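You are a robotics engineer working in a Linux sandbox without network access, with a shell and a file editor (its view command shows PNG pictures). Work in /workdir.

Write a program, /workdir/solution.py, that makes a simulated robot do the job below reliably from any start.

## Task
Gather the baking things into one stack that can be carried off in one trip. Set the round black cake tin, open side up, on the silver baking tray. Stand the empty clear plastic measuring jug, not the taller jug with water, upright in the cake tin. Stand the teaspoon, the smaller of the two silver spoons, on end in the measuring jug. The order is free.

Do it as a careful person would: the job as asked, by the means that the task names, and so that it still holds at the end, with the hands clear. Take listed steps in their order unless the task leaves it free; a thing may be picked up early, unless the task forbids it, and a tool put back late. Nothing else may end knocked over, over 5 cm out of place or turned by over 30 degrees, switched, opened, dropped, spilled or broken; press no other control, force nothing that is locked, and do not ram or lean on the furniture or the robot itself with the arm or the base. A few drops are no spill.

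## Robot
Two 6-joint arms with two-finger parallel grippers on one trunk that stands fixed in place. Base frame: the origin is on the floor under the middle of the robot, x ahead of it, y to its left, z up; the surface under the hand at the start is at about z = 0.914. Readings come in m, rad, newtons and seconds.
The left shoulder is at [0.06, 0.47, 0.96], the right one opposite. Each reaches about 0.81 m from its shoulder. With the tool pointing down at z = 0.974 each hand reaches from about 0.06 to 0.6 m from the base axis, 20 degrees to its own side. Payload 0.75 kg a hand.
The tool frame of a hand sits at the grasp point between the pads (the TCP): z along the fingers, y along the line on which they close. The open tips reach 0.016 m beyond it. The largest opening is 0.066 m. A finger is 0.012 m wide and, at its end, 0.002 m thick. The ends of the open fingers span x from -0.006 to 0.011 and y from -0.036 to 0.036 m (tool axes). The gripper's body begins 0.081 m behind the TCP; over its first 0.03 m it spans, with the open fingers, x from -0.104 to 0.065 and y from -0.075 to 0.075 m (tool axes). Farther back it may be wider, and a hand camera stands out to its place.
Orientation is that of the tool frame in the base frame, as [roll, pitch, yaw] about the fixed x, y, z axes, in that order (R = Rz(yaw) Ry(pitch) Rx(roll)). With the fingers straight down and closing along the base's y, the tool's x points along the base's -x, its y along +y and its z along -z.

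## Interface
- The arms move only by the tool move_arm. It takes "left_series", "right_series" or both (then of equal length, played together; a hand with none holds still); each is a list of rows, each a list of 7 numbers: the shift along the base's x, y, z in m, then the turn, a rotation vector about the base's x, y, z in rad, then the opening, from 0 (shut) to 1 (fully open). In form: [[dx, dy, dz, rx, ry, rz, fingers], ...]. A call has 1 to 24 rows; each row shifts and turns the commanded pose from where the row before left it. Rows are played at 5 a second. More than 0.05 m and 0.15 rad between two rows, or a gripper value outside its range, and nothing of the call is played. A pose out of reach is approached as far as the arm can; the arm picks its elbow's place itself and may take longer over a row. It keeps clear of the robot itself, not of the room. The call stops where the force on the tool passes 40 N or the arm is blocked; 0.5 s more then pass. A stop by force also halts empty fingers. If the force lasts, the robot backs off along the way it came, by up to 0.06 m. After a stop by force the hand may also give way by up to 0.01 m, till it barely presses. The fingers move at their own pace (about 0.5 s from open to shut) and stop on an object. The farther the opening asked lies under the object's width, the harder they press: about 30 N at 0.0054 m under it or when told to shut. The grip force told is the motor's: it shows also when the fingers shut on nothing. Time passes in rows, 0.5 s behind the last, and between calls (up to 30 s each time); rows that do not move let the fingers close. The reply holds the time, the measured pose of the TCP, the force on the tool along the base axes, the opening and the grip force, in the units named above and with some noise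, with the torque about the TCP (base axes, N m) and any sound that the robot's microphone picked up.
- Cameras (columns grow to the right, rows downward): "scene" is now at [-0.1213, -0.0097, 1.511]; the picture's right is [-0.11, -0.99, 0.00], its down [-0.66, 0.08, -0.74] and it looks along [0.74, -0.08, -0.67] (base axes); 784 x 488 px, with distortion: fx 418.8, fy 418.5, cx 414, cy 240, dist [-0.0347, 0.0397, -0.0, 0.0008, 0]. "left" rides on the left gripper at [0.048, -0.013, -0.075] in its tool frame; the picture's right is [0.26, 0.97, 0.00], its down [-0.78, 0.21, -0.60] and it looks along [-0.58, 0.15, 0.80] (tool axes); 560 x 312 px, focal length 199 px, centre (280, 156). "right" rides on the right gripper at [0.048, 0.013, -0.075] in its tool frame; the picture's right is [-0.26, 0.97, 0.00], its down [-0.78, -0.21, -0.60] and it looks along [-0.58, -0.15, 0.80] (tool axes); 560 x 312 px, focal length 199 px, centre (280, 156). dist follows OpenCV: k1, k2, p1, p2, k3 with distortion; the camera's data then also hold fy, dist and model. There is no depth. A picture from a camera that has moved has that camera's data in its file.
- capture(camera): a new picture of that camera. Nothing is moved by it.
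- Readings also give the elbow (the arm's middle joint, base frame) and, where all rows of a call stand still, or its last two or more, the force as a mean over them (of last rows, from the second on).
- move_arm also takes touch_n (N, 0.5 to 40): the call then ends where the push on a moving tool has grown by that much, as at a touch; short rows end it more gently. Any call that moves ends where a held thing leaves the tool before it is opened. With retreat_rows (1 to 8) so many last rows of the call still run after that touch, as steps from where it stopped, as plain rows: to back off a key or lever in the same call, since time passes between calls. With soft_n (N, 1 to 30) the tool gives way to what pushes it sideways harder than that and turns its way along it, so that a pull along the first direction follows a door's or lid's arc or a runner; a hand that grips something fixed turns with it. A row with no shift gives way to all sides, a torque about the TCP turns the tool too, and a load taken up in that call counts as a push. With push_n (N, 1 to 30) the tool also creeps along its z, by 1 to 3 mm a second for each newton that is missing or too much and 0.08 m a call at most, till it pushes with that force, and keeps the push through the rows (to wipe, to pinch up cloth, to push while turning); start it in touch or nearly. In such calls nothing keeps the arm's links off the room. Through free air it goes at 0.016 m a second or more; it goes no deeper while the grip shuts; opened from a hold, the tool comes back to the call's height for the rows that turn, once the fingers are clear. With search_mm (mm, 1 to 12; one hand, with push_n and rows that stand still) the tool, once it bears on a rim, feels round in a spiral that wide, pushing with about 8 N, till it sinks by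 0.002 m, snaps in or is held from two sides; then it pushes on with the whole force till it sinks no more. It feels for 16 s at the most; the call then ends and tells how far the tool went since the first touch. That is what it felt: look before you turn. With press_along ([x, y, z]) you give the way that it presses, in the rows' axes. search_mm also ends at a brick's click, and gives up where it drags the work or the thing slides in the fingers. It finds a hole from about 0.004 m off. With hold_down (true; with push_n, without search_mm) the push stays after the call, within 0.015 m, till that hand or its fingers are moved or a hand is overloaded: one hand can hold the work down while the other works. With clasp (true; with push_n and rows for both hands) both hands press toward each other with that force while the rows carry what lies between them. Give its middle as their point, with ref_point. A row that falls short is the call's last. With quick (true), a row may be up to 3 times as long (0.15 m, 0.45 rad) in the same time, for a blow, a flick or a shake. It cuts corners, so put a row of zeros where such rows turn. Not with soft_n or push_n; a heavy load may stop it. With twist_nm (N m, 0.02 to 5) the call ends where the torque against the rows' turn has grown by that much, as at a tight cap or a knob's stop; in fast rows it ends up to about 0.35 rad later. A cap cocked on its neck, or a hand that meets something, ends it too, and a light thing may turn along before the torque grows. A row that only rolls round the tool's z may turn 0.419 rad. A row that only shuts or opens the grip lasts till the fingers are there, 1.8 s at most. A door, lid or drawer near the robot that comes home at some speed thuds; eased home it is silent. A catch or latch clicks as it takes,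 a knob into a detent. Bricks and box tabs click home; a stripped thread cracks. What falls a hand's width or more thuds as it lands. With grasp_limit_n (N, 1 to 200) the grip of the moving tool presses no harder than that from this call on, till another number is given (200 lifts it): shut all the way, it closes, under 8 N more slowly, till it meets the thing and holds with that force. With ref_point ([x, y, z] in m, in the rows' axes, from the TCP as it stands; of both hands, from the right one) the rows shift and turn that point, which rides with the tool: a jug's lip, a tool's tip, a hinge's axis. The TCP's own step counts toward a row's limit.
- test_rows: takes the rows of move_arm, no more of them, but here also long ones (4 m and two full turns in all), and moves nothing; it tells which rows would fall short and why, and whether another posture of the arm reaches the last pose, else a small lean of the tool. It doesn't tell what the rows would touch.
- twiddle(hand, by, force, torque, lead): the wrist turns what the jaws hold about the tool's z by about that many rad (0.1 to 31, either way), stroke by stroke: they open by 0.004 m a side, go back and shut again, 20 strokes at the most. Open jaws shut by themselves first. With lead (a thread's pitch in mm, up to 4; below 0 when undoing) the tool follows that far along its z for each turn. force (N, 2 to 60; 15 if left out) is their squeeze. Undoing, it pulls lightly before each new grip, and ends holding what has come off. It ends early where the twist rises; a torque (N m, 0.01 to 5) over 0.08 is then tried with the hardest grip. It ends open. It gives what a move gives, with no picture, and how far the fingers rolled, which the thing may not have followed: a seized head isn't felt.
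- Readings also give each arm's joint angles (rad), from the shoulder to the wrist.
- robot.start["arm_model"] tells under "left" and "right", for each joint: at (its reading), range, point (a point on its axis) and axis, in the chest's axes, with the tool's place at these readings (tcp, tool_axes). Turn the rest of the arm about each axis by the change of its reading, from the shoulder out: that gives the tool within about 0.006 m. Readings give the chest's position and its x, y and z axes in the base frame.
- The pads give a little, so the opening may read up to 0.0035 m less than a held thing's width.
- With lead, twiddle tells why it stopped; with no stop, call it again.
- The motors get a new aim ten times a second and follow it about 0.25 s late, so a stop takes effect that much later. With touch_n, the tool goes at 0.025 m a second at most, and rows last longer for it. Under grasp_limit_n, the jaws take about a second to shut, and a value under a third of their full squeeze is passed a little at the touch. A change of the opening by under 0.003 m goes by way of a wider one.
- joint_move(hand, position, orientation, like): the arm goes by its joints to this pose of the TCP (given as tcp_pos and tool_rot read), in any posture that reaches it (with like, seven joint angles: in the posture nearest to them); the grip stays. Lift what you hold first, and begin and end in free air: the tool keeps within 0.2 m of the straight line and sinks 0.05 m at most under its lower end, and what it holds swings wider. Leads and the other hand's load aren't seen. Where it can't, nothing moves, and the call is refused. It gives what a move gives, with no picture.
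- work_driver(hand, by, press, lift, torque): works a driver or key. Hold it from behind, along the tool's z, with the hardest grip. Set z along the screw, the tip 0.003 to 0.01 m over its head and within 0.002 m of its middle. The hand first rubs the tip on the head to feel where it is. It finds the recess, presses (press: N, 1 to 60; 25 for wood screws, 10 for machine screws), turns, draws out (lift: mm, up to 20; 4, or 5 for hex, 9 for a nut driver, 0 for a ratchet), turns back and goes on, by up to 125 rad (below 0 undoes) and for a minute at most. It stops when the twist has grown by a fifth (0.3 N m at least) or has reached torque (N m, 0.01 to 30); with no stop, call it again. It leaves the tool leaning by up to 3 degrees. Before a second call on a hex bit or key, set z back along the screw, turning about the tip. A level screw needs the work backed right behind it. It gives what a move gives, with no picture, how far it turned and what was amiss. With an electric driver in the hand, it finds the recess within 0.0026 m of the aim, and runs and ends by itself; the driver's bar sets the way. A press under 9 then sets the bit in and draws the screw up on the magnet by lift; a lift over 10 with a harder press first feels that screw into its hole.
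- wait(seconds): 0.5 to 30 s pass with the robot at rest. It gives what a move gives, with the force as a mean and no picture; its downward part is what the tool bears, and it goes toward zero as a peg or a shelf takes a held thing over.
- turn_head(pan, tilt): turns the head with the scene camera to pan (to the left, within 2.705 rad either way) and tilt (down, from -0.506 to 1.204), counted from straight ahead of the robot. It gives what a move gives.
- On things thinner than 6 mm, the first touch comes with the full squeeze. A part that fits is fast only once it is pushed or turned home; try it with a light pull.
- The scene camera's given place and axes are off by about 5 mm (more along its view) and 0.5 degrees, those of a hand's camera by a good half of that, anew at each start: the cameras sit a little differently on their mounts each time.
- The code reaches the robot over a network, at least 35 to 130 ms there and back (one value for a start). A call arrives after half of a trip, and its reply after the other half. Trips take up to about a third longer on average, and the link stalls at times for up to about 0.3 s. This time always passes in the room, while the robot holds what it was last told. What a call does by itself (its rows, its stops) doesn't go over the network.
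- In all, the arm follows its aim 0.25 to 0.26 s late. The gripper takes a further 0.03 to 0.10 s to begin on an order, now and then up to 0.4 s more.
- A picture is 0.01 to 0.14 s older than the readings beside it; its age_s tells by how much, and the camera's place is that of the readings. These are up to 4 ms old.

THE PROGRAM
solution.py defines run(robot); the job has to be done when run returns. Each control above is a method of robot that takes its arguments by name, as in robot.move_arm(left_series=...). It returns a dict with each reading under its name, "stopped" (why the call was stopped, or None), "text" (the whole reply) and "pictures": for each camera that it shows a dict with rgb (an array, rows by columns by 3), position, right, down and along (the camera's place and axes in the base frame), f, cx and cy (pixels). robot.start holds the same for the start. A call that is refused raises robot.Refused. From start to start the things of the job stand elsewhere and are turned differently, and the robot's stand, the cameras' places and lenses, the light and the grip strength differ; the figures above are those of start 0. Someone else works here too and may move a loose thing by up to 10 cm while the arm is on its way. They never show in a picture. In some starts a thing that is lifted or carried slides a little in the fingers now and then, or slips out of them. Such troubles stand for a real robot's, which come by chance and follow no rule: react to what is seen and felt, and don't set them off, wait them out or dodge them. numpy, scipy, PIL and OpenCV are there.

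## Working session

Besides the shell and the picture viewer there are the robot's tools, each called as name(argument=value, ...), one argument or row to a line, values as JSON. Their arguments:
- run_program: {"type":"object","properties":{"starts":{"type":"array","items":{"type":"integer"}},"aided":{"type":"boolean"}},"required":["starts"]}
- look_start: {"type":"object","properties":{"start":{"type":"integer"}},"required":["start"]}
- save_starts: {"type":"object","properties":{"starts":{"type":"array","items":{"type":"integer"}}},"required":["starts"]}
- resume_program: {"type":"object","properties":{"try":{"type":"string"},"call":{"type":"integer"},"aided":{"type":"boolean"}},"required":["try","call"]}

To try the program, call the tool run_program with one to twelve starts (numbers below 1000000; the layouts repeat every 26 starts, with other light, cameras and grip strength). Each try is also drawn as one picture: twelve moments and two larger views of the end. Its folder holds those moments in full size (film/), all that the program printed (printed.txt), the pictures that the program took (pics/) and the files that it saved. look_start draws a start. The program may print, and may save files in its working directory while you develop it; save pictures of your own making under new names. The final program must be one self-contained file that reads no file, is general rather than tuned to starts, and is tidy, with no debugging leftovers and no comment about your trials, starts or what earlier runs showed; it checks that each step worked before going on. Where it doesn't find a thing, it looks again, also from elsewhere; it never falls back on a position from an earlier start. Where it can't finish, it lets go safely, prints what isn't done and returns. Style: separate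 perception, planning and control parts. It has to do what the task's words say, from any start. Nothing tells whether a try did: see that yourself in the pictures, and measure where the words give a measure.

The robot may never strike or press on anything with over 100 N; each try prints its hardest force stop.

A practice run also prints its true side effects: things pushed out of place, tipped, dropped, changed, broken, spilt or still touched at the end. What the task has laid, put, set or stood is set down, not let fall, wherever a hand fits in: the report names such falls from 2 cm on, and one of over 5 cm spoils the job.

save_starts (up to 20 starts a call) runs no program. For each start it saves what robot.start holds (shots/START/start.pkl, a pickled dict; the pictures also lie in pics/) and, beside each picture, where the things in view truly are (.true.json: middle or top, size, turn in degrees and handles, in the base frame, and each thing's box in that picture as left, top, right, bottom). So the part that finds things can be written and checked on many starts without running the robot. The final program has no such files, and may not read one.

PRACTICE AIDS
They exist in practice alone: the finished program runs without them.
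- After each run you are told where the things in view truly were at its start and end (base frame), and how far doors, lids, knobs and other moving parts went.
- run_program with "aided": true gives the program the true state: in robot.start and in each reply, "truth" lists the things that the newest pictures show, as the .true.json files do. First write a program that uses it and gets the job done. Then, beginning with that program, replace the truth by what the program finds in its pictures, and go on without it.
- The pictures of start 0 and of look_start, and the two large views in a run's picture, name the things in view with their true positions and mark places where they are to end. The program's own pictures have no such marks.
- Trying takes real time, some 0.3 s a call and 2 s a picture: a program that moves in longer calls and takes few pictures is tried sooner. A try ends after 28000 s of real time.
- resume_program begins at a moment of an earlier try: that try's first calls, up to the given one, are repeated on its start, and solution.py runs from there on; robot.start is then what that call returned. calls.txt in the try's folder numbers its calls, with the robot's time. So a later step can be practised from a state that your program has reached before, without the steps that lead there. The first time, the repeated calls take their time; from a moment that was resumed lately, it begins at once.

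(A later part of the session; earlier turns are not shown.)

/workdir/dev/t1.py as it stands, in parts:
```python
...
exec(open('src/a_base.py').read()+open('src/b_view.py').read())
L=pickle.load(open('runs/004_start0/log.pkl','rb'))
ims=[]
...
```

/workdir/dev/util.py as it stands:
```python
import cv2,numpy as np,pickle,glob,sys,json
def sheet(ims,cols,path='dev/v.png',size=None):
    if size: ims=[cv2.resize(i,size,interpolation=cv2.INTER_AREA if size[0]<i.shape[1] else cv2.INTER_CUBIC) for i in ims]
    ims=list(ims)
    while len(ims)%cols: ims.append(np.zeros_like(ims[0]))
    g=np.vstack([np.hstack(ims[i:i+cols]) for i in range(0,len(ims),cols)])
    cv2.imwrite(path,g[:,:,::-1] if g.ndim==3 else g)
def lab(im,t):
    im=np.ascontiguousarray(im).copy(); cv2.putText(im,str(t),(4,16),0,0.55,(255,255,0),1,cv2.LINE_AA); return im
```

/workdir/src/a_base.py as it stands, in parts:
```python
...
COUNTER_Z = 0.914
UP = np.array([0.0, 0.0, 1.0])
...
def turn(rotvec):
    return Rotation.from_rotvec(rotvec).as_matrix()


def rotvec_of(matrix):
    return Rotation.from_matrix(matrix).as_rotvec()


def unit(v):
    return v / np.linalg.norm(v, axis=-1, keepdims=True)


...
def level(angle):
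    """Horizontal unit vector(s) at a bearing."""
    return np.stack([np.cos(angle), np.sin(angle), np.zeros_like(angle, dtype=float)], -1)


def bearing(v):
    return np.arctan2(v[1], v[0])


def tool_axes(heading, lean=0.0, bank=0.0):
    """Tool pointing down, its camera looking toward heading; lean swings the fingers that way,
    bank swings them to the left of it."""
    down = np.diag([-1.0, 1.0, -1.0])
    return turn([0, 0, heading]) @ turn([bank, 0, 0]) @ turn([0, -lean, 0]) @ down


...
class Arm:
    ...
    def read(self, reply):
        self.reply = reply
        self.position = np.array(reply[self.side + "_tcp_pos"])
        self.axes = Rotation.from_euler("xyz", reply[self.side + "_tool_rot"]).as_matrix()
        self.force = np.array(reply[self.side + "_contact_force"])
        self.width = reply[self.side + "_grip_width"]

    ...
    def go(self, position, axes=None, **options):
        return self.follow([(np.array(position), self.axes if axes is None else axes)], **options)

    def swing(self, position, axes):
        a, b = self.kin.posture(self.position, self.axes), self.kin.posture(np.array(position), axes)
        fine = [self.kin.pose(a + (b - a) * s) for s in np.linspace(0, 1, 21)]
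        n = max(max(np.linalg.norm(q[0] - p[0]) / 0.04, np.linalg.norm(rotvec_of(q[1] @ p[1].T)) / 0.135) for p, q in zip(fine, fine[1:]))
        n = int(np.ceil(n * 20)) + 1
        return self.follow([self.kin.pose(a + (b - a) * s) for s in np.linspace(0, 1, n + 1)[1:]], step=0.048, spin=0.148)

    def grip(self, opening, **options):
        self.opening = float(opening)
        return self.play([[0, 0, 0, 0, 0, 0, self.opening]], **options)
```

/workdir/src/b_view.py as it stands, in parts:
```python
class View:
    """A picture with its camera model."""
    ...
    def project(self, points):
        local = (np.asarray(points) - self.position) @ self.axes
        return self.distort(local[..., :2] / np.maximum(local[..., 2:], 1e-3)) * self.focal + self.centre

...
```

View /workdir/dev/v.png

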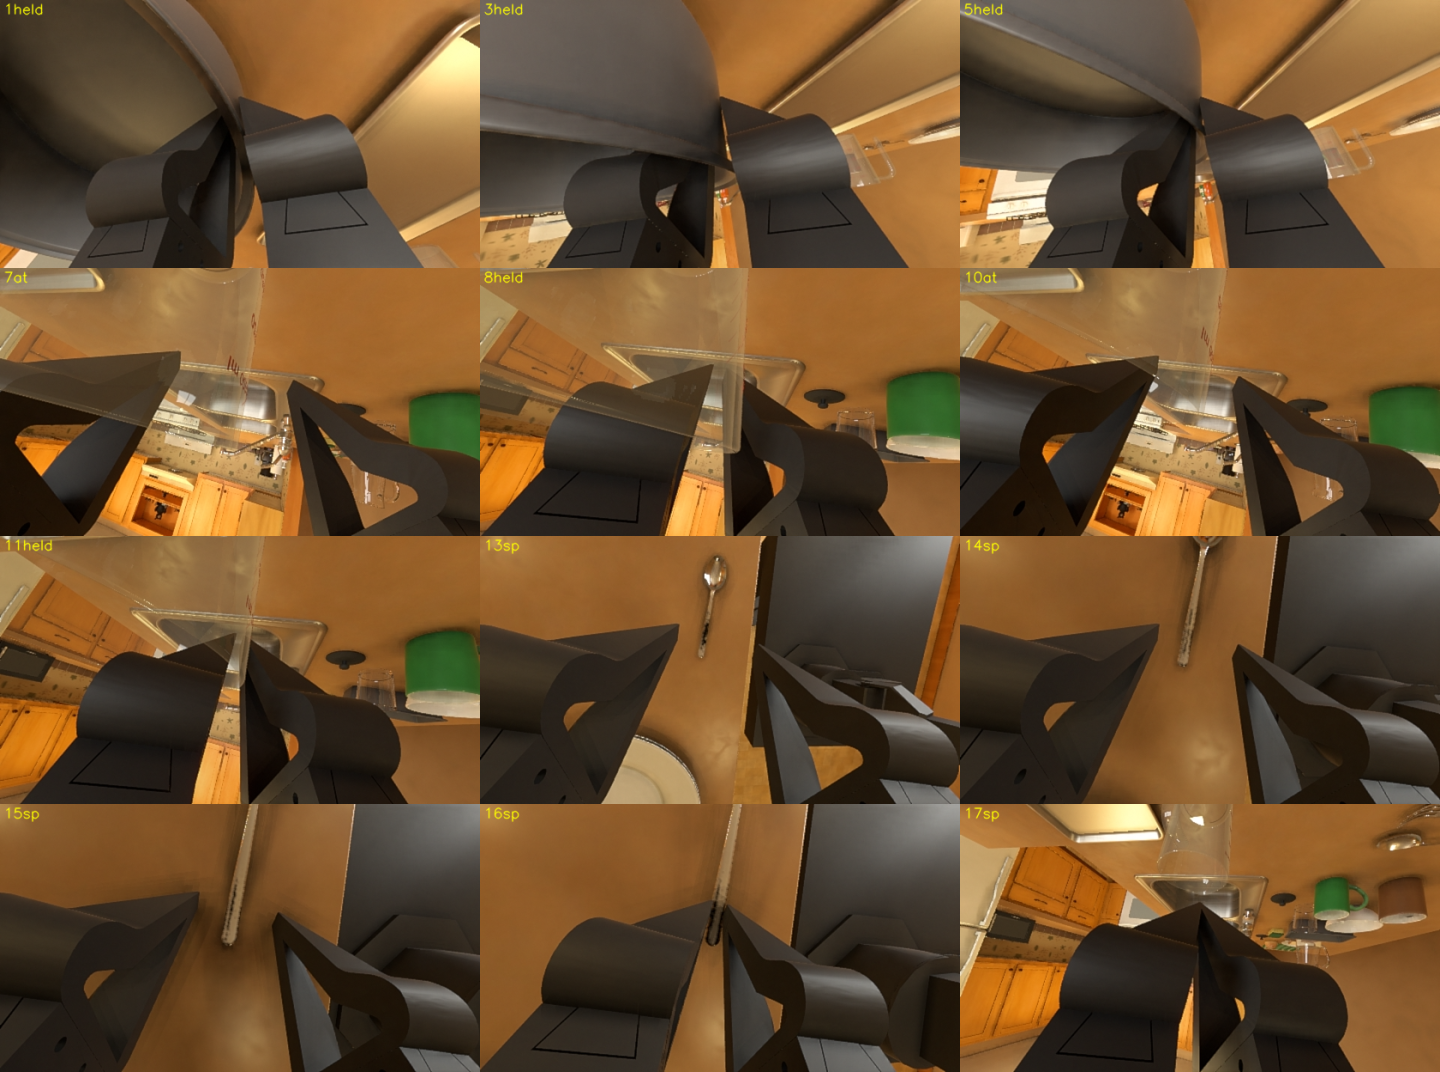

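```bash
cd /workdir; cat > src/x3.py <<'E'

import pickle
def run(robot):
    log=[]
    L,R=Arm(robot,'left'),Arm(robot,'right')
    def snap(cam,arm,tag):
        r=robot.capture(camera=cam)
        log.append(dict(tag=tag,cam=cam,pic=r['pictures'][cam],p=arm.position,R=arm.axes,w=arm.width,truth=r.get('truth'),q=arm.reply[arm.side+'_joint angles']))
    def show(arm,tag,name='teaspoon'):
        x=[t for t in arm.reply['truth'] if t['name']==name and 'centre' in t][0]
        print(tag,arm.reply['clock'],arm.position,arm.width,arm.reply[arm.side+'_gripper_force'],(arm.reply['stopped'] or '')[:55],np.round((x['centre']-arm.position)@arm.axes,3),x['yaw'],x['tilt'],file=out)
    out=open('out.txt','w')
    T={t['name']:t for t in robot.start['truth'] if 'centre' in t}
    L.swing([0.2,0.58,1.2],tool_axes(0.5))
    R.swing([0.2,-0.58,1.2],tool_axes(-0.5))
    robot.turn_head(pan=0.0,tilt=0.8); snap('scene',L,'all')
    robot.turn_head(pan=0.45,tilt=0.75); snap('scene',L,'all')
    for off,lean in [(0.05,0.55),(0.06,0.55),(0.055,0.3)]:
        t=[t for t in L.reply['truth'] if t['name']=='teaspoon'][0]
        sp=np.array(t['centre']); yaw=np.radians(t['yaw'])
        A=tool_axes(yaw+np.pi,-lean); g=sp-off*level(yaw); g[2]=COUNTER_Z+0.016
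        L.opening=0.7
        L.swing(g+[0,0,0.15],A); snap('left',L,'sp');L.go(g+[0,0,0.03],A); snap('left',L,'sp')
        L.go(g-[0,0,0.02],A,step=0.004,touch_n=4); show(L,'touch')
        L.grip(0); show(L,'shut'); p=L.position
        for k in (0.02,0.02,0.04):
            L.go(L.position+[0,0,k],A,step=0.01); show(L,'lift')
        L.go(L.position+[0,0,0.1],A,step=0.02); show(L,'lift')
        L.go(L.position,A@turn([0,0.8,0]),spin=0.1); show(L,'turn'); snap('left',L,'sp');snap('scene',L,'sp')
        L.go(L.position,A,spin=0.1); show(L,'back')
        L.go(p+[0,0,0.03],A); show(L,'fastdown')
        L.go(p+[0,0,0.2],A); show(L,'fastup')
        L.go(p+[0,0,0.005],A,step=0.02); show(L,'down')
        L.grip(0.7); L.go(p+[0,0,0.1],A)
    out.close()
    pickle.dump(log,open('log.pkl','wb'))
E
cat src/a_base.py src/x3.py > solution.py
```

```text
(no output)
```

run_program(
  starts=[0,2,3],
  aided=true,
)

```text
start 0: the program ran to its end; ended at 86 s after 63 calls; force stops 0; side effects: none; picture: runs/006_start0/film.png
truly, at the start (base frame, m): cake tin middle [0.423, -0.349, 0.951], turned 146.0 degrees; baking tray middle [0.45, 0.0, 0.923], turned 0.0 degrees; measuring jug middle [0.586, 0.253, 0.986], turned 174.0 degrees; teaspoon middle [0.304, 0.337, 0.921], turned -96.0 degrees; measuring jug top [0.601, 0.252, 0.918], turned 174.0 degrees
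truly, at the end (base frame, m): cake tin middle [0.423, -0.349, 0.951], turned 146.0 degrees; baking tray middle [0.45, 0.0, 0.923], turned 0.0 degrees; measuring jug middle [0.586, 0.253, 0.986], turned 174.0 degrees; teaspoon middle [0.291, 0.344, 0.921], turned -101.0 degrees; measuring jug top [0.601, 0.252, 0.918], turned 174.0 degrees; dinner plate middle [0.43, 0.645, 0.933], turned -73.0 degrees; dinner plate middle [0.43, 0.645, 0.926], turned -90.0 degrees; fork middle [0.62, 0.65, 0.925], turned -87.0 degrees

start 2: the program ran to its end; ended at 66 s after 63 calls; force stops 2, the hardest at 47 N; side effects: none; picture: runs/006_start2/film.png
truly, at the start (base frame, m): cake tin middle [0.413, -0.307, 0.951], turned -86.0 degrees; baking tray middle [0.477, 0.056, 0.923], turned 5.0 degrees; measuring jug middle [0.556, 0.367, 0.986], turned -75.0 degrees; teaspoon middle [0.377, 0.424, 0.921], turned 143.0 degrees; measuring jug top [0.552, 0.381, 0.918], turned -75.0 degrees
truly, at the end (base frame, m): cake tin middle [0.413, -0.307, 0.951], turned -86.0 degrees; baking tray middle [0.477, 0.056, 0.923], turned 5.0 degrees; measuring jug middle [0.56, 0.38, 0.986], turned -74.0 degrees; teaspoon middle [0.377, 0.424, 0.921], turned 143.0 degrees; measuring jug top [0.556, 0.394, 0.918], turned -74.0 degrees; dinner plate middle [0.43, 0.745, 0.933], turned -73.0 degrees; dinner plate middle [0.43, 0.745, 0.926], turned -90.0 degrees; fork middle [0.62, 0.75, 0.925], turned -87.0 degrees; spoon middle [0.68, 0.75, 0.923], turned -92.0 degrees

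start 3: the program ran to its end; ended at 65 s after 63 calls; force stops 0; side effects: none; picture: runs/006_start3/film.png
truly, at the start (base frame, m): cake tin middle [0.5, -0.34, 0.951], turned 12.0 degrees; baking tray middle [0.5, 0.05, 0.923], turned 0.0 degrees; measuring jug middle [0.628, 0.311, 0.986], turned -132.0 degrees; teaspoon middle [0.462, 0.371, 0.921], turned 121.0 degrees; measuring jug top [0.638, 0.322, 0.918], turned -132.0 degrees
truly, at the end (base frame, m): cake tin middle [0.5, -0.34, 0.951], turned 12.0 degrees; baking tray middle [0.5, 0.05, 0.923], turned 0.0 degrees; measuring jug middle [0.633, 0.312, 0.986], turned -126.0 degrees; teaspoon middle [0.462, 0.371, 0.921], turned 121.0 degrees; dinner plate middle [0.48, 0.695, 0.933], turned -73.0 degrees; dinner plate middle [0.48, 0.695, 0.926], turned -90.0 degrees; fork middle [0.67, 0.7, 0.925], turned -87.0 degrees; spoon middle [0.73, 0.7, 0.923], turned -92.0 degrees
```

```bash
cd /workdir; for d in runs/00[678]*; do echo $d; cat $d/out.txt; done
```

```text
runs/006_start0
touch 16.0 [0.3094 0.3871 0.9304] 0.0462 0.2 stopped in row 10 (left hand): the force on the tool ch [0.038 0.    0.035] -96.0 0
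shut 17.0 [0.3091 0.3868 0.9304] 0.0073 30.1  [0.038 0.003 0.035] -97.0 0
lift 18.2 [0.3076 0.3865 0.945 ] 0.0073 30.1  [0.038 0.003 0.034] -97.0 1
lift 19.4 [0.3078 0.3867 0.9649] 0.0073 29.6  [0.037 0.002 0.034] -97.0 1
lift 20.7 [0.3094 0.3872 1.0043] 0.0073 30.5  [0.036 0.002 0.034] -97.0 1
lift 22.5 [0.3118 0.3874 1.104 ] 0.0073 29.6  [0.036 0.001 0.035] -97.0 1
turn 24.9 [0.3109 0.3858 1.1114] 0.0073 30.2  [0.037 0.002 0.035] -96.0 45
back 27.2 [0.3112 0.387  1.1048] 0.0073 30.6  [0.035 0.002 0.035] -97.0 1
fastdown 28.8 [0.3085 0.3871 0.9709] 0.0073 30.7  [0.037 0.003 0.035] -97.0 3
fastup 30.3 [0.3107 0.3866 1.1213] 0.0073 30.5  [0.035 0.001 0.035] -97.0 1
down 32.9 [0.306  0.3877 0.9452] 0.0073 30.4  [0.038 0.003 0.035] -97.0 2
touch 40.9 [0.304  0.4002 0.9301] 0.0466 0.2 stopped in row 13 (left hand): the force on the tool ch [ 0.048 -0.002  0.04 ] -97.0 0
shut 41.9 [0.3028 0.4002 0.9301] 0.0078 29.5  [0.047 0.002 0.04 ] -97.0 3
lift 43.1 [0.3008 0.3991 0.9449] 0.0079 30.1  [0.047 0.003 0.04 ] -99.0 4
lift 44.2 [0.3013 0.3988 0.9651] 0.0079 29.9  [0.046 0.003 0.04 ] -98.0 3
lift 45.6 [0.3023 0.3999 1.0042] 0.0079 30.5  [0.046 0.002 0.04 ] -98.0 3
lift 47.4 [0.3059 0.4007 1.1047] 0.0079 30.2  [0.045 0.002 0.041] -98.0 3
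turn 49.8 [0.3049 0.3998 1.112 ] 0.0079 29.9  [0.046 0.002 0.042] -98.0 44
back 52.1 [0.3058 0.4008 1.1049] 0.0079 30.1  [0.045 0.002 0.042] -98.0 4
fastdown 53.7 [0.3009 0.3994 0.9705] 0.0079 30.2  [0.045 0.003 0.043] -99.0 5
fastup 55.2 [0.3029 0.3989 1.1191] 0.0079 30.3  [0.043 0.002 0.043] -98.0 4
down 57.8 [0.3033 0.4018 0.945 ] 0.0079 30.0  [0.046 0.004 0.043] -99.0 4
touch 65.9 [0.3013 0.3958 0.931 ] 0.0463 0.0 stopped in row 12 (left hand): the force on the tool ch [ 0.049 -0.     0.026] -99.0 0
shut 66.9 [0.2998 0.3962 0.9312] 0.008 30.2  [0.049 0.002 0.026] -100.0 1
lift 68.1 [0.2982 0.3963 0.9453] 0.0081 30.5  [0.048 0.002 0.029] -101.0 4
lift 69.3 [0.299  0.3959 0.9647] 0.0081 30.0  [0.047 0.003 0.029] -101.0 5
lift 70.6 [0.3007 0.3961 1.0045] 0.0081 29.7  [0.048 0.002 0.03 ] -101.0 5
lift 72.4 [0.3028 0.3961 1.1067] 0.0081 29.8  [0.046 0.002 0.029] -100.0 6
turn 74.8 [0.3018 0.3965 1.1131] 0.008 29.8  [0.049 0.003 0.03 ] -100.0 41
back 77.3 [0.3024 0.3964 1.1052] 0.008 30.1  [0.047 0.002 0.03 ] -101.0 4
fastdown 78.9 [0.2992 0.3978 0.972 ] 0.008 30.1  [0.047 0.003 0.03 ] -101.0 6
fastup 80.5 [0.2978 0.3944 1.1251] 0.008 30.5  [0.045 0.002 0.034] -100.0 11
down 83.0 [0.3022 0.3965 0.9414] 0.008 30.2  [0.048 0.003 0.031] -101.0 6
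runs/006_start2
touch 14.3 [0.4167 0.3888 1.0212] 0.0459 0.0 stopped in row 3 (left hand): the force on the tool cha [0.002 0.002 0.113] 143.0 0
shut 15.3 [0.4159 0.3889 1.0239] 0.0 23.7  [-0.001  0.002  0.115] 143.0 0
lift 16.5 [0.4177 0.3897 1.043 ] 0.0 23.9  [-0.018  0.002  0.132] 143.0 0
lift 17.8 [0.4167 0.3888 1.0624] 0.0 23.5  [-0.029  0.004  0.148] 143.0 0
lift 19.0 [0.4221 0.3877 1.0746] 0.0 23.9  [-0.026  0.     0.162] 143.0 0
lift 19.8 [0.4223 0.3875 1.0751] 0.0 23.7  [-0.026  0.     0.163] 143.0 0
turn 20.7 [0.4225 0.3878 1.0752] 0.0 24.2  [-0.026 -0.     0.163] 143.0 0
back 21.8 [0.4226 0.3878 1.075 ] 0.0 23.7  [-0.026 -0.     0.163] 143.0 0
fastdown 22.7 [0.4119 0.3914 1.0537] 0.0 24.0  [-0.035  0.007  0.136] 143.0 0
fastup 23.6 [0.4167 0.3899 1.066 ] 0.0 23.8  [-0.033  0.004  0.151] 143.0 0
down 24.6 [0.4115 0.3908 1.0298] 0.0 23.6  [-0.021  0.007  0.117] 143.0 0
touch 30.9 [0.4183 0.3902 0.9999] 0.046 0.0 stopped in row 2 (left hand): the force on the tool cha [ 0.009 -0.002  0.095] 143.0 0
shut 31.9 [0.4178 0.3899 1.0003] 0.0 20.8  [ 0.009 -0.001  0.095] 143.0 0
lift 33.1 [0.4172 0.3903 1.0229] 0.0 20.8  [-0.008  0.003  0.114] 143.0 0
lift 34.4 [0.4171 0.39   1.0421] 0.0 21.2  [-0.019  0.003  0.131] 143.0 0
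lift 36.0 [0.4235 0.3892 1.0749] 0.0 20.7  [-0.026 -0.002  0.162] 143.0 0
lift 36.8 [0.4238 0.3892 1.0753] 0.0 21.0  [-0.026 -0.002  0.163] 143.0 0
turn 37.7 [0.4239 0.3891 1.0753] 0.0 20.8  [-0.026 -0.002  0.163] 143.0 0
back 38.8 [0.4238 0.39   1.0752] 0.0 20.7  [-0.026 -0.004  0.163] 143.0 0
fastdown 39.8 [0.4123 0.3928 1.0304] 0.0 21.0  [-0.023  0.005  0.117] 143.0 0
fastup 40.8 [0.4176 0.3908 1.0662] 0.0 21.3  [-0.033  0.002  0.151] 143.0 0
down 42.3 [0.4131 0.3909 1.0097] 0.0 21.3  [-0.008  0.006  0.101] 143.0 0
touch 49.2 [0.4182 0.3922 0.9744] 0.0459 0.2 stopped in row 3 (left hand): the force on the tool cha [ 0.037 -0.001  0.065] 143.0 0
shut 50.7 [0.4187 0.392  0.9751] 0.0001 25.8  [ 0.038 -0.001  0.065] 143.0 0
lift 52.0 [0.4184 0.3919 0.9969] 0.0001 25.6  [0.028 0.    0.088] 143.0 0
lift 53.0 [0.4188 0.3915 1.017 ] 0.0001 25.3  [0.022 0.001 0.107] 143.0 0
lift 54.6 [0.4192 0.3916 1.0541] 0.0001 25.8  [0.01  0.001 0.143] 143.0 0
lift 56.5 [0.4264 0.3898 1.1421] 0.0001 25.5  [ 0.001 -0.007  0.229] 143.0 0
turn 57.3 [0.4266 0.3897 1.1422] 0.0001 25.8  [ 0.001 -0.007  0.229] 143.0 0
back 58.4 [0.4269 0.3897 1.1414] 0.0001 26.0  [ 0.001 -0.007  0.228] 143.0 0
fastdown 59.8 [0.4112 0.3939 0.9995] 0.0001 25.8  [0.015 0.005 0.089] 143.0 0
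fastup 61.5 [0.4223 0.391  1.1449] 0.0001 26.3  [-0.003 -0.004  0.231] 143.0 0
down 63.9 [0.4139 0.3946 0.9844] 0.0001 25.9  [0.024 0.002 0.075] 143.0 0
runs/006_start3
touch 14.3 [0.4858 0.3286 0.9566] 0.046 0.1 stopped in row 3 (left hand): the force on the tool cha [0.022 0.002 0.056] 121.0 0
shut 15.3 [0.4862 0.3285 0.957 ] 0.0 25.9  [0.022 0.001 0.056] 121.0 0
lift 16.5 [0.4866 0.328  0.9699] 0.0 25.5  [0.016 0.001 0.068] 121.0 0
lift 17.7 [0.4881 0.3272 0.9881] 0.0 26.4  [0.008 0.001 0.084] 121.0 0
lift 19.3 [0.4882 0.3285 1.0369] 0.0 25.3  [-0.016 -0.002  0.125] 121.0 0
lift 20.1 [0.4879 0.329  1.0433] 0.0 25.5  [-0.02  -0.003  0.13 ] 121.0 0
turn 20.8 [0.4878 0.3287 1.0436] 0.0 26.3  [-0.02  -0.003  0.131] 121.0 0
back 21.7 [0.4877 0.3286 1.0435] 0.0 25.6  [-0.02  -0.003  0.131] 121.0 0
fastdown 22.7 [0.4835 0.3295 0.9767] 0.0 25.6  [0.008 0.004 0.072] 121.0 0
fastup 23.6 [0.4831 0.3282 1.0375] 0.0 25.9  [-0.02   0.004  0.124] 121.0 0
down 25.0 [0.4864 0.3287 0.962 ] 0.0 26.1  [0.02  0.001 0.061] 121.0 0
touch 32.6 [0.493  0.3204 0.9267] 0.0461 0.1 stopped in row 13 (left hand): the force on the tool ch [ 0.048 -0.001  0.036] 121.0 0
shut 33.8 [0.4915 0.3203 0.9298] 0.0001 24.0  [0.045 0.001 0.038] 121.0 0
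lift 35.0 [0.491  0.3192 0.9443] 0.0001 24.4  [0.038 0.002 0.051] 121.0 0
lift 36.1 [0.4919 0.3192 0.9589] 0.0001 24.1  [0.031 0.001 0.064] 121.0 0
lift 37.7 [0.4938 0.3188 0.9995] 0.0001 24.3  [ 0.011 -0.     0.099] 121.0 0
lift 38.6 [0.4917 0.3196 1.031 ] 0.0001 24.5  [-0.005  0.     0.125] 121.0 0
turn 39.4 [0.4918 0.3209 1.0309] 0.0001 24.1  [-0.006 -0.001  0.124] 121.0 0
back 40.3 [0.4914 0.3211 1.0303] 0.0001 24.1  [-0.007 -0.001  0.124] 121.0 0
fastdown 41.5 [0.4907 0.3196 0.9568] 0.0001 24.5  [0.031 0.002 0.062] 121.0 0
fastup 42.4 [0.4908 0.3195 1.0255] 0.0001 23.9  [-0.003  0.002  0.12 ] 121.0 0
down 44.0 [0.4903 0.3215 0.9323] 0.0001 24.6  [0.042 0.001 0.04 ] 121.0 0
touch 49.9 [0.4869 0.3244 0.9584] 0.046 0.0 stopped in row 3 (left hand): the force on the tool cha [0.04  0.002 0.051] 121.0 0
shut 50.8 [0.4871 0.3243 0.9581] 0.0001 23.7  [0.041 0.002 0.05 ] 121.0 0
lift 52.0 [0.4863 0.3257 0.9785] 0.0001 23.1  [0.032 0.002 0.07 ] 121.0 0
lift 53.2 [0.4869 0.3256 0.9996] 0.0001 23.2  [0.026 0.002 0.09 ] 121.0 0
lift 54.8 [0.4868 0.3254 1.0464] 0.0001 23.0  [0.014 0.001 0.135] 121.0 0
lift 56.3 [0.4878 0.3263 1.0969] 0.0001 23.1  [-0.001 -0.     0.183] 121.0 0
turn 57.0 [0.4873 0.3269 1.097 ] 0.0001 23.5  [-0.003 -0.     0.183] 121.0 0
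back 57.9 [0.487  0.3267 1.0953] 0.0001 23.1  [-0.004  0.001  0.182] 121.0 0
fastdown 59.3 [0.4867 0.3243 0.9761] 0.0001 23.4  [0.032 0.004 0.069] 121.0 0
fastup 60.6 [0.4862 0.3244 1.1015] 0.0001 23.5  [0.    0.002 0.188] 121.0 0
down 62.6 [0.4862 0.3243 0.9574] 0.0001 23.1  [0.039 0.004 0.051] 121.0 0
```

```bash
cd /workdir; cat runs/006_start2/calls.txt | head -30 | cut -c1-220; python3 -c "
from dev.util import *
ims=[]
for s in (2,3):
  L=pickle.load(open(f'runs/006_start{s}/log.pkl','rb'))
  for l in L[2:5]+L[6:9]+L[10:13]: print(l['cam'],l['p'],l['q'])
  ims+=[L[i]['pic']['rgb'] for i in (1,5,7)]
sheet(ims,3,size=(520,324))
"
```

```text
1 3.4 s move_arm
2 5.2 s move_arm
3 6.5 s turn_head
4 6.6 s capture
5 8.0 s turn_head
6 8.1 s capture
7 11.2 s move_arm
8 11.3 s capture
9 12.9 s move_arm
10 13.0 s capture
11 14.3 s move_arm
12 15.3 s move_arm
13 16.5 s move_arm
14 17.8 s move_arm
15 19.0 s move_arm
16 19.8 s move_arm
17 20.7 s move_arm
18 20.8 s capture
19 20.9 s capture
20 21.8 s move_arm
21 22.7 s move_arm
22 23.6 s move_arm
23 24.6 s move_arm
24 25.8 s move_arm
25 26.9 s move_arm
26 27.7 s move_arm
27 27.8 s capture
28 29.7 s move_arm
29 29.8 s capture
30 30.9 s move_arm
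left [0.415  0.3917 1.0762] [0.309, 0.349, 0.0, 1.133, -0.201, 2.157, -0.403]
left [0.417  0.3878 1.0207] [0.318, 0.314, 0.0, 1.351, -0.18, 1.908, -0.382]
left [0.4225 0.3878 1.0752] [0.316, 0.374, 0.0, 1.094, -0.209, 2.157, -0.408]
left [0.4195 0.3884 1.0717] [0.316, 0.372, 0.0, 1.114, -0.208, 2.157, -0.4]
left [0.4182 0.3903 0.9999] [0.325, 0.344, 0.0, 1.388, -0.204, 1.873, -0.284]
left [0.4239 0.3891 1.0753] [0.312, 0.375, 0.0, 1.089, -0.211, 2.157, -0.414]
left [0.419  0.3904 1.0847] [0.278, 0.246, 0.0, 1.201, -0.12, 2.005, -0.403]
left [0.4184 0.3918 0.976 ] [0.276, 0.213, 0.0, 1.599, -0.113, 1.567, -0.346]
left [0.4266 0.3897 1.1422] [0.274, 0.279, 0.0, 0.942, -0.133, 2.155, -0.435]
left [0.3234 0.5792 1.2062] [-0.312, -0.045, 0.0, 1.129, -0.143, 2.187, -0.41]
left [0.4853 0.3288 0.959 ] [0.447, 0.679, 0.0, 0.983, -0.309, 1.946, -0.632]
left [0.4878 0.3287 1.0436] [0.45, 0.684, 0.0, 0.684, -0.374, 2.19, -0.733]
left [0.485  0.33   1.0436] [0.447, 0.677, 0.0, 0.698, -0.363, 2.194, -0.731]
left [0.4929 0.321  0.9673] [0.456, 0.709, 0.0, 0.899, -0.316, 1.981, -0.632]
left [0.4918 0.3209 1.0309] [0.459, 0.728, 0.0, 0.649, -0.363, 2.194, -0.714]
left [0.4929 0.3229 1.0657] [0.405, 0.632, 0.0, 0.646, -0.213, 2.147, -0.717]
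left [0.4871 0.3247 0.9636] [0.403, 0.504, 0.0, 1.194, -0.173, 1.67, -0.621]
left [0.4873 0.3269 1.097 ] [0.401, 0.6, 0.0, 0.579, -0.222, 2.19, -0.737]
```

View /workdir/dev/v.png

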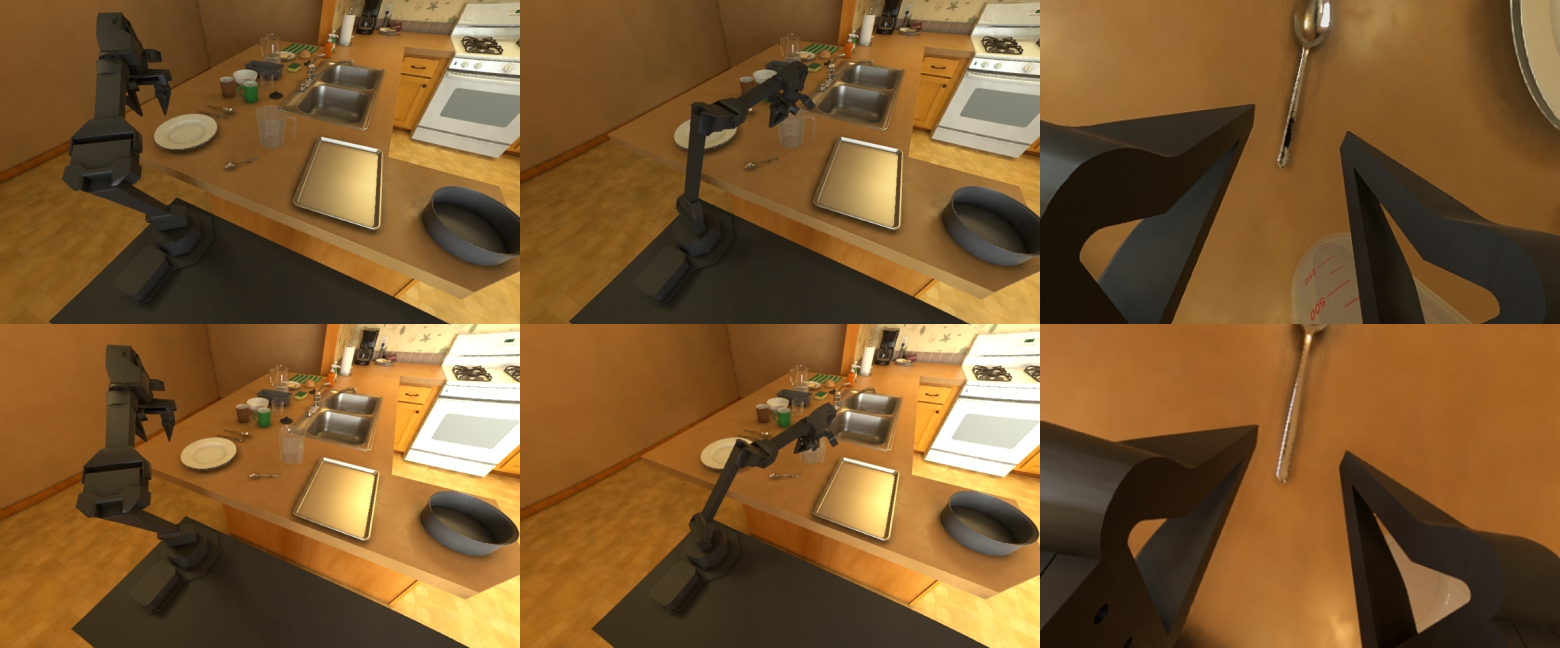

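```bash
cd /workdir; cat > dev/t2.py <<'E'
from dev.util import *
L=pickle.load(open('runs/004_start0/log.pkl','rb'))
def feat(rgb,k):
    f=np.log(rgb.astype(np.float32)+10); return f[...,2]-k*f[...,0]
def norm(f):
    a,b=np.percentile(f,[2,90]); return np.repeat(np.clip((f-a)/(b-a)*255,0,255).astype(np.uint8)[...,None],3,2)
c=[L[9]['pic']['rgb'][10:230,140:360],L[12]['pic']['rgb'][0:220,150:370],L[7]['pic']['rgb'][65:225,165:325]]
for s,(y,x) in ((2,(135,355)),(3,(125,385))):
    c.append(pickle.load(open(f'runs/006_start{s}/log.pkl','rb'))[1]['pic']['rgb'][y:y+110,x:x+110])
sheet(c+[norm(feat(i,0.7)) for i in c],5,size=(330,330))
E
python3 -m dev.t2
```

```text
(no output)
```

View /workdir/dev/v.png

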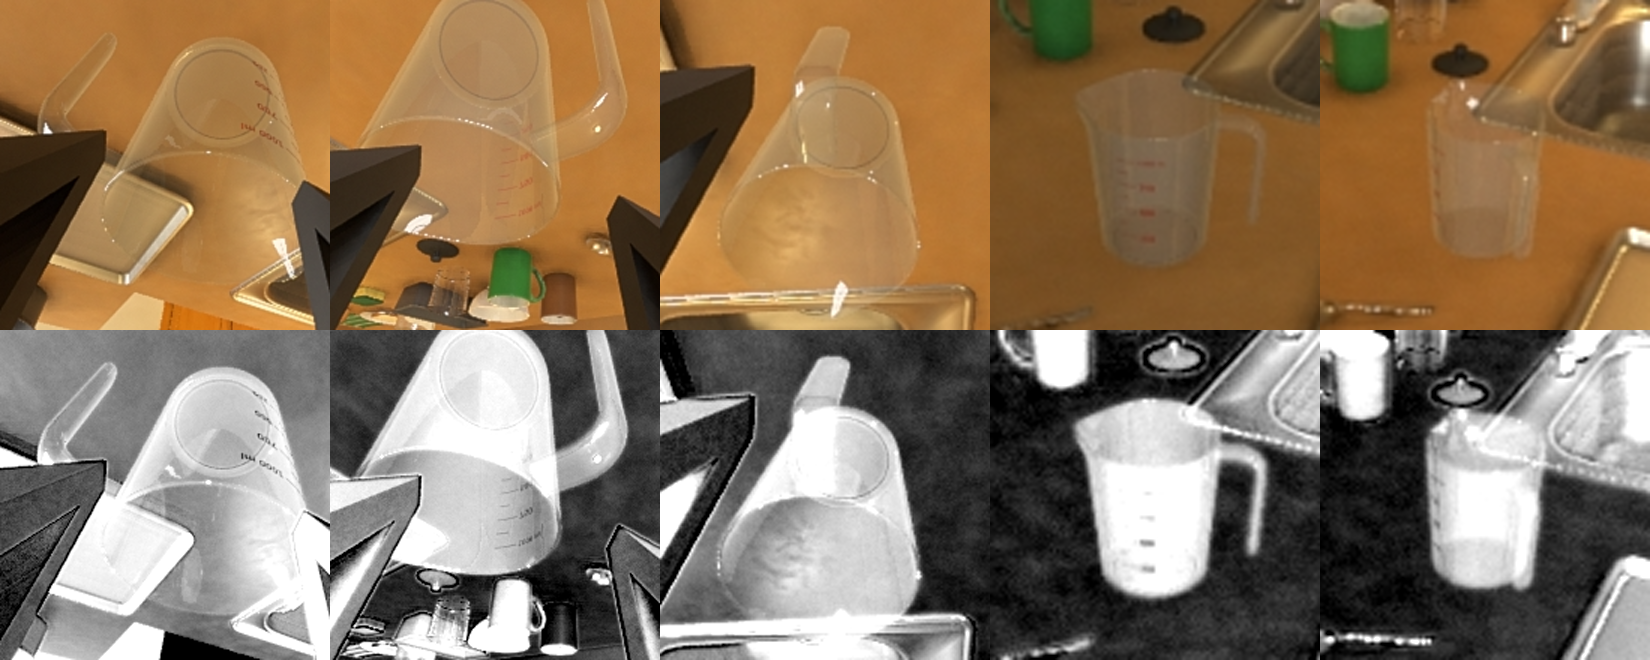

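```bash
cd /workdir; cat > src/c_fit.py <<'E'


class Place:
    """Where a thing stands: the middle of its foot, its axes, and how well its outline matched."""

    def __init__(self, position, axes=None, match=0.0):
        self.position = np.array(position, float)
        self.axes = np.eye(3) if axes is None else axes
        self.match = match

    @property
    def yaw(self):
        return bearing(self.axes[:, 0])

    @property
    def tilt(self):
        return np.arccos(np.clip(self.axes[2, 2], -1, 1))

    def to_base(self, points):
        return self.position + np.asarray(points) @ self.axes.T

    def to_own(self, points):
        return (np.asarray(points) - self.position) @ self.axes


def sample(image, pixels, order=1):
    return ndimage.map_coordinates(image, [pixels[..., 1], pixels[..., 0]], order=order, mode="constant")


class Vessel:
    def __init__(self, foot, top, height, clear, tint, foot_z=0.002, rim=None):
        self.foot, self.top, self.height, self.clear, self.tint = foot, top, height, clear, tint
        self.foot_z, self.rim = foot_z, top if rim is None else rim

    def radius(self, z):
        return self.foot + (self.top - self.foot) * z / self.height

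    def outline(self, eye, n=40):
        """Points, tangents, inward directions and visibility of the outline, for eyes in own axes."""
        eye = eye[:, None, :]
        taper = (self.top - self.foot) / self.height
        facing = np.arctan2(eye[..., 1], eye[..., 0])
        half = np.arccos(np.clip(self.radius(eye[..., 2]) / np.maximum(np.hypot(eye[..., 0], eye[..., 1]), 1e-6), -1, 1))
        around = np.linspace(-np.pi, np.pi, n, endpoint=False) + 0 * facing
        parts = []
        for angle, z, r, sign, seen in (
                (around, self.height, self.rim, -1, np.abs(np.abs(around) - half) > 0.25 if self.clear else np.abs(around) > half),
                (around, self.foot_z, self.radius(self.foot_z), 1, np.abs(around) < half)):
            out = level(facing + angle)
            parts.append((r * out + z * UP, np.cross(UP, out), sign * (UP + taper * out), seen))
        z = np.linspace(0.1, 0.9, n // 4 if self.clear else n // 10)[:, None] * self.height
        for side in (-1, 1):
            out = level(facing + side * half) + 0 * z
            parts.append((self.radius(z) * out + z * UP, UP + taper * out, -out, (half > 0.3) & (z[:, 0] > 0)))
        return [np.concatenate(column, 1) for column in zip(*parts)]


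def field(view, tint):
    return np.log(view.rgb.astype(np.float32) + 10) @ np.array(tint, np.float32)


def edge_samples(view, shape, positions, axes, n):
    """Outline points in the base frame, their pixels, inward picture normals and visibility."""
    points, tangents, inward, seen = shape.outline((view.position - positions) @ axes, n)
    points = positions[:, None] + points @ axes.T
    pixels = view.project(points)
    along = view.project(points + 1e-3 * tangents @ axes.T) - pixels
    normals = unit(np.stack([-along[..., 1], along[..., 0]], -1) + 1e-9)
    normals *= np.sign(np.sum(normals * (view.project(points + 1e-3 * inward @ axes.T) - pixels), -1, keepdims=True))
    return points, pixels, normals, seen, seen & (sample(view.usable.astype(np.uint8), pixels, 0) > 0)


def edge_match(view, shape, positions, axes, blur, n=40):
    """How well the picture's edges follow the outline at each of the positions, from -1 to 1."""
    image = field(view, shape.tint)
    gx, gy = (blur * ndimage.gaussian_filter(image, blur, order=o) for o in ((0, 1), (1, 0)))
    scores = []
    for i in range(0, len(positions), 2000):
        _, pixels, normals, seen, usable = edge_samples(view, shape, positions[i:i + 2000], axes, n)
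        slope = np.stack([sample(gx, pixels), sample(gy, pixels)], -1)
        agree = np.sum(slope * normals, -1) / np.sqrt(np.sum(slope ** 2, -1) + 0.012 ** 2)
        scores.append(np.sum(agree ** 3 * usable, 1) / np.maximum(usable.sum(1), 0.5 * seen.sum(1)))
    return np.concatenate(scores)


def fit_outline(view, shape, guess, prior, spread, pivot, reaches=(6, 4, 3, 2, 2)):
    """Moves guess onto the picture's edges; spread tells how far shift and turn about pivot may differ from prior."""
    image = ndimage.gaussian_filter(field(view, shape.tint), 0.7)
    spread = np.asarray(spread, float)

    def placed(x):
        swing = turn(x[3:])
        return Place(pivot + swing @ (prior.position - pivot) + x[:3], swing @ prior.axes)

    x = np.concatenate([np.zeros(3), rotvec_of(guess.axes @ prior.axes.T)])
    x[:3] = guess.position - placed(x).position
    for reach in reaches:
        place = placed(x)
        points, pixels, normals, _, usable = edge_samples(view, shape, place.position[None], place.axes, 100)
        points, pixels, normals = points[usable], pixels[usable], normals[usable]
        if len(points) < 12:
            return Place(place.position, place.axes)
        steps = np.arange(-reach, reach + 0.01, 0.2)
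        rise = np.gradient(sample(image, pixels[:, None] + steps[:, None] * normals[:, None]), 0.2, axis=1)
        rise = ndimage.gaussian_filter1d(rise, 2.5, axis=1)
        best = np.argmax(rise * np.exp(-0.5 * (steps / reach) ** 2), 1)
        strength = np.clip(rise[np.arange(len(best)), best] / 0.04, 0, 1) * (best > 0) * (best < len(steps) - 1)
        own = place.to_own(points)
        jacobian = np.stack([np.sum((view.project(placed(x + 1e-4 * e).to_base(own)) - pixels) * normals, -1) / 1e-4
                             for e in np.eye(6)], 1)
        change = np.zeros(6)
        for scale in np.array([1.0, 0.6, 0.35, 0.3]) * reach:
            weight = strength / (1 + ((steps[best] - jacobian @ change) / scale) ** 2) ** 2 / 1.5 ** 2
            change = np.linalg.solve(jacobian.T @ (weight[:, None] * jacobian) + np.diag(spread ** -2),
                                     jacobian.T @ (weight * steps[best]) - x / spread ** 2)
        x = x + change
    place = placed(x)
    place.resid=np.sum(strength*np.minimum(np.abs(steps[best] - jacobian @ change),1.0))/strength.sum()
    place.match = edge_match(view, shape, place.position[None], place.axes, 1.0, 100)[0]
    return place


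def grid(*axes):
    return np.stack(np.meshgrid(*axes, indexing="ij"), -1).reshape(-1, len(axes))


def peaks(positions, scores, apart, count):
    chosen = []
    for i in np.argsort(-scores)[:400]:
        if all(np.linalg.norm(positions[i] - p) > apart for p in chosen):
            chosen.append(positions[i])
        if len(chosen) == count:
            break
    return chosen


def finger_hull(side, width):
    """Corners of one finger in tool axes."""
    return np.array([[0.002 + sx * x, side * (width / 2 + y), z] for sx in (-1, 1)
                     for z, x, thick in ((0.018, 0.005, 0.003), (-0.042, 0.028, 0.028), (-0.06, 0.022, 0.028)) for y in (0, thick)])


def hand_view(pic, p, R, w):
    view = View(pic)
    mask = np.zeros(view.usable.shape, np.uint8)
    for side in (-1, 1):
        px = view.project(p + finger_hull(side, w) @ R.T)
        cv2.fillConvexPoly(mask, cv2.convexHull(px.astype(np.int32)), 1)
    view.usable = cv2.dilate(mask, np.ones((13, 13), np.uint8)) == 0
    view.usable[:7] = view.usable[-7:] = view.usable[:, :7] = view.usable[:, -7:] = False
    view.tcp = p
    return view


def sight(view, shape, expected, span=0.045):
    steps = np.arange(-span, span + 1e-6, 0.005)
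    positions = expected.position + grid(steps, steps, [0.0]) @ np.linalg.svd((expected.position + UP * shape.height / 2 - view.position)[None])[2][[1, 2, 0]]
    scores = edge_match(view, shape, positions, expected.axes, 2.5)
    fits = [fit_outline(view, shape, Place(p, expected.axes), expected, [0.03, 0.03, 0.008, 0.06, 0.06, 0.02], view.tcp, (9, 6, 4, 3, 2, 2))
            for p in peaks(positions, scores, 0.012, 3)]
    return max(fits, key=lambda f: f.match)
E
cat >> dev/util.py <<'E'
def draw(G,view,shape,place,im=None,col=(0,255,0),k=2):
    if im is None: im=cv2.resize(view.rgb,None,fx=k,fy=k,interpolation=cv2.INTER_CUBIC)
    _,px,n,seen,us=G['edge_samples'](view,shape,place.position[None],place.axes,60)
    for p,u in zip(px[seen],us[seen]):
        if np.abs(p).max()<3000: cv2.circle(im,tuple(np.round((p+0.5)*k-0.5).astype(int)),1,col if u else (255,0,0),-1)
    return im
E
cat > dev/t3.py <<'E'
from dev.util import *
exec(''.join(open(f'src/{n}.py').read() for n in ('a_base','b_view','c_fit')))
np.set_printoptions(precision=4,suppress=True)
L=pickle.load(open('runs/004_start0/log.pkl','rb'))
V={i:hand_view(L[i]['pic'],L[i]['p'],L[i]['R'],L[i]['w']) for i in range(3,18)}
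ims=[]
for idx,S,tr,opts in ((range(7,13),Vessel(0.047,0.06,0.145,True,(-0.7,0,1)),Place([0.601,0.252,0.914]),[(f,t,fz) for f in (0.044,0.045,0.046,0.047,0.048,0.049) for t in (0.058,0.059,0.06,0.061) for fz in (0.002,0.004)]),
   (range(13,18),Vessel(0.1,0.102,0.074,False,(-1,0,0.5),rim=0.105),Place([0.423,-0.349,0.914]),[])):
    fits={i:sight(V[i],S,tr) for i in idx}
    sc=[]
    for f,t,fz in opts:
        S2=Vessel(f,t,0.145,True,S.tint,fz,rim=0.0595)
        sc.append((np.mean([fit_outline(V[i],S2,fits[i],tr,[0.03,0.03,0.008,.06,.06,.02],V[i].tcp,(3,2,2)).resid for i in idx]),f,t,fz))
    if sc:
        print(np.array(sorted(sc)[:6])); _,f,t,fz=min(sc); S=Vessel(f,t,0.145,True,S.tint,fz,rim=0.0595)
    for i in idx:
        f=sight(V[i],S,tr); fits[i]=f
        print(i,round(f.match,2),round(f.resid,2),'tcp true-read',tr.to_base(f.to_own(V[i].tcp))-V[i].tcp,'rot',np.degrees(-rotvec_of(f.axes)).round(1))
        ims.append(draw(globals(),V[i],S,f)[:500,200:900])
    pickle.dump({i:(f.position,f.axes) for i,f in fits.items()},open(f'dev/fits{idx[0]}.pkl','wb'))
sheet(ims,4,size=(392,280))
E
python3 -m dev.t3
```

```text
[[0.2851 0.049  0.06   0.004 ]
 [0.2892 0.049  0.06   0.002 ]
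 [0.306  0.049  0.061  0.002 ]
 [0.3199 0.048  0.06   0.004 ]
 [0.3217 0.049  0.061  0.004 ]
 [0.3322 0.048  0.06   0.002 ]]
7 0.67 0.3 tcp true-read [-0.0032  0.004  -0.0072] rot [ 0.9 -0.2  0. ]
8 0.74 0.18 tcp true-read [-0.0035  0.0042 -0.0054] rot [ 1.2 -0.1  0. ]
9 0.75 0.2 tcp true-read [-0.0021  0.0019 -0.0082] rot [ 0.8  0.2 -0. ]
10 0.43 0.46 tcp true-read [-0.0022  0.0051  0.0084] rot [-0.7 -0.1 -0. ]
11 0.71 0.32 tcp true-read [ 0.0003  0.0021 -0.0062] rot [1.9 0.1 0. ]
12 0.95 0.19 tcp true-read [-0.0043  0.0038 -0.0051] rot [1.6 0.1 0. ]
13 0.99 0.07 tcp true-read [-0.0019  0.0016  0.0051] rot [-0.5  0.9  0. ]
14 0.97 0.06 tcp true-read [-0.0002  0.0008  0.0038] rot [-0.5  1.7  0. ]
15 0.89 0.07 tcp true-read [ 0.001  -0.0026  0.0035] rot [ 0.2  1.9 -0. ]
16 0.83 0.24 tcp true-read [ 0.0066  0.0067 -0.0019] rot [-2.6  1.8  0. ]
17 0.49 0.16 tcp true-read [ 0.0015  0.0013 -0.001 ] rot [-0.7  0.5  0. ]
```

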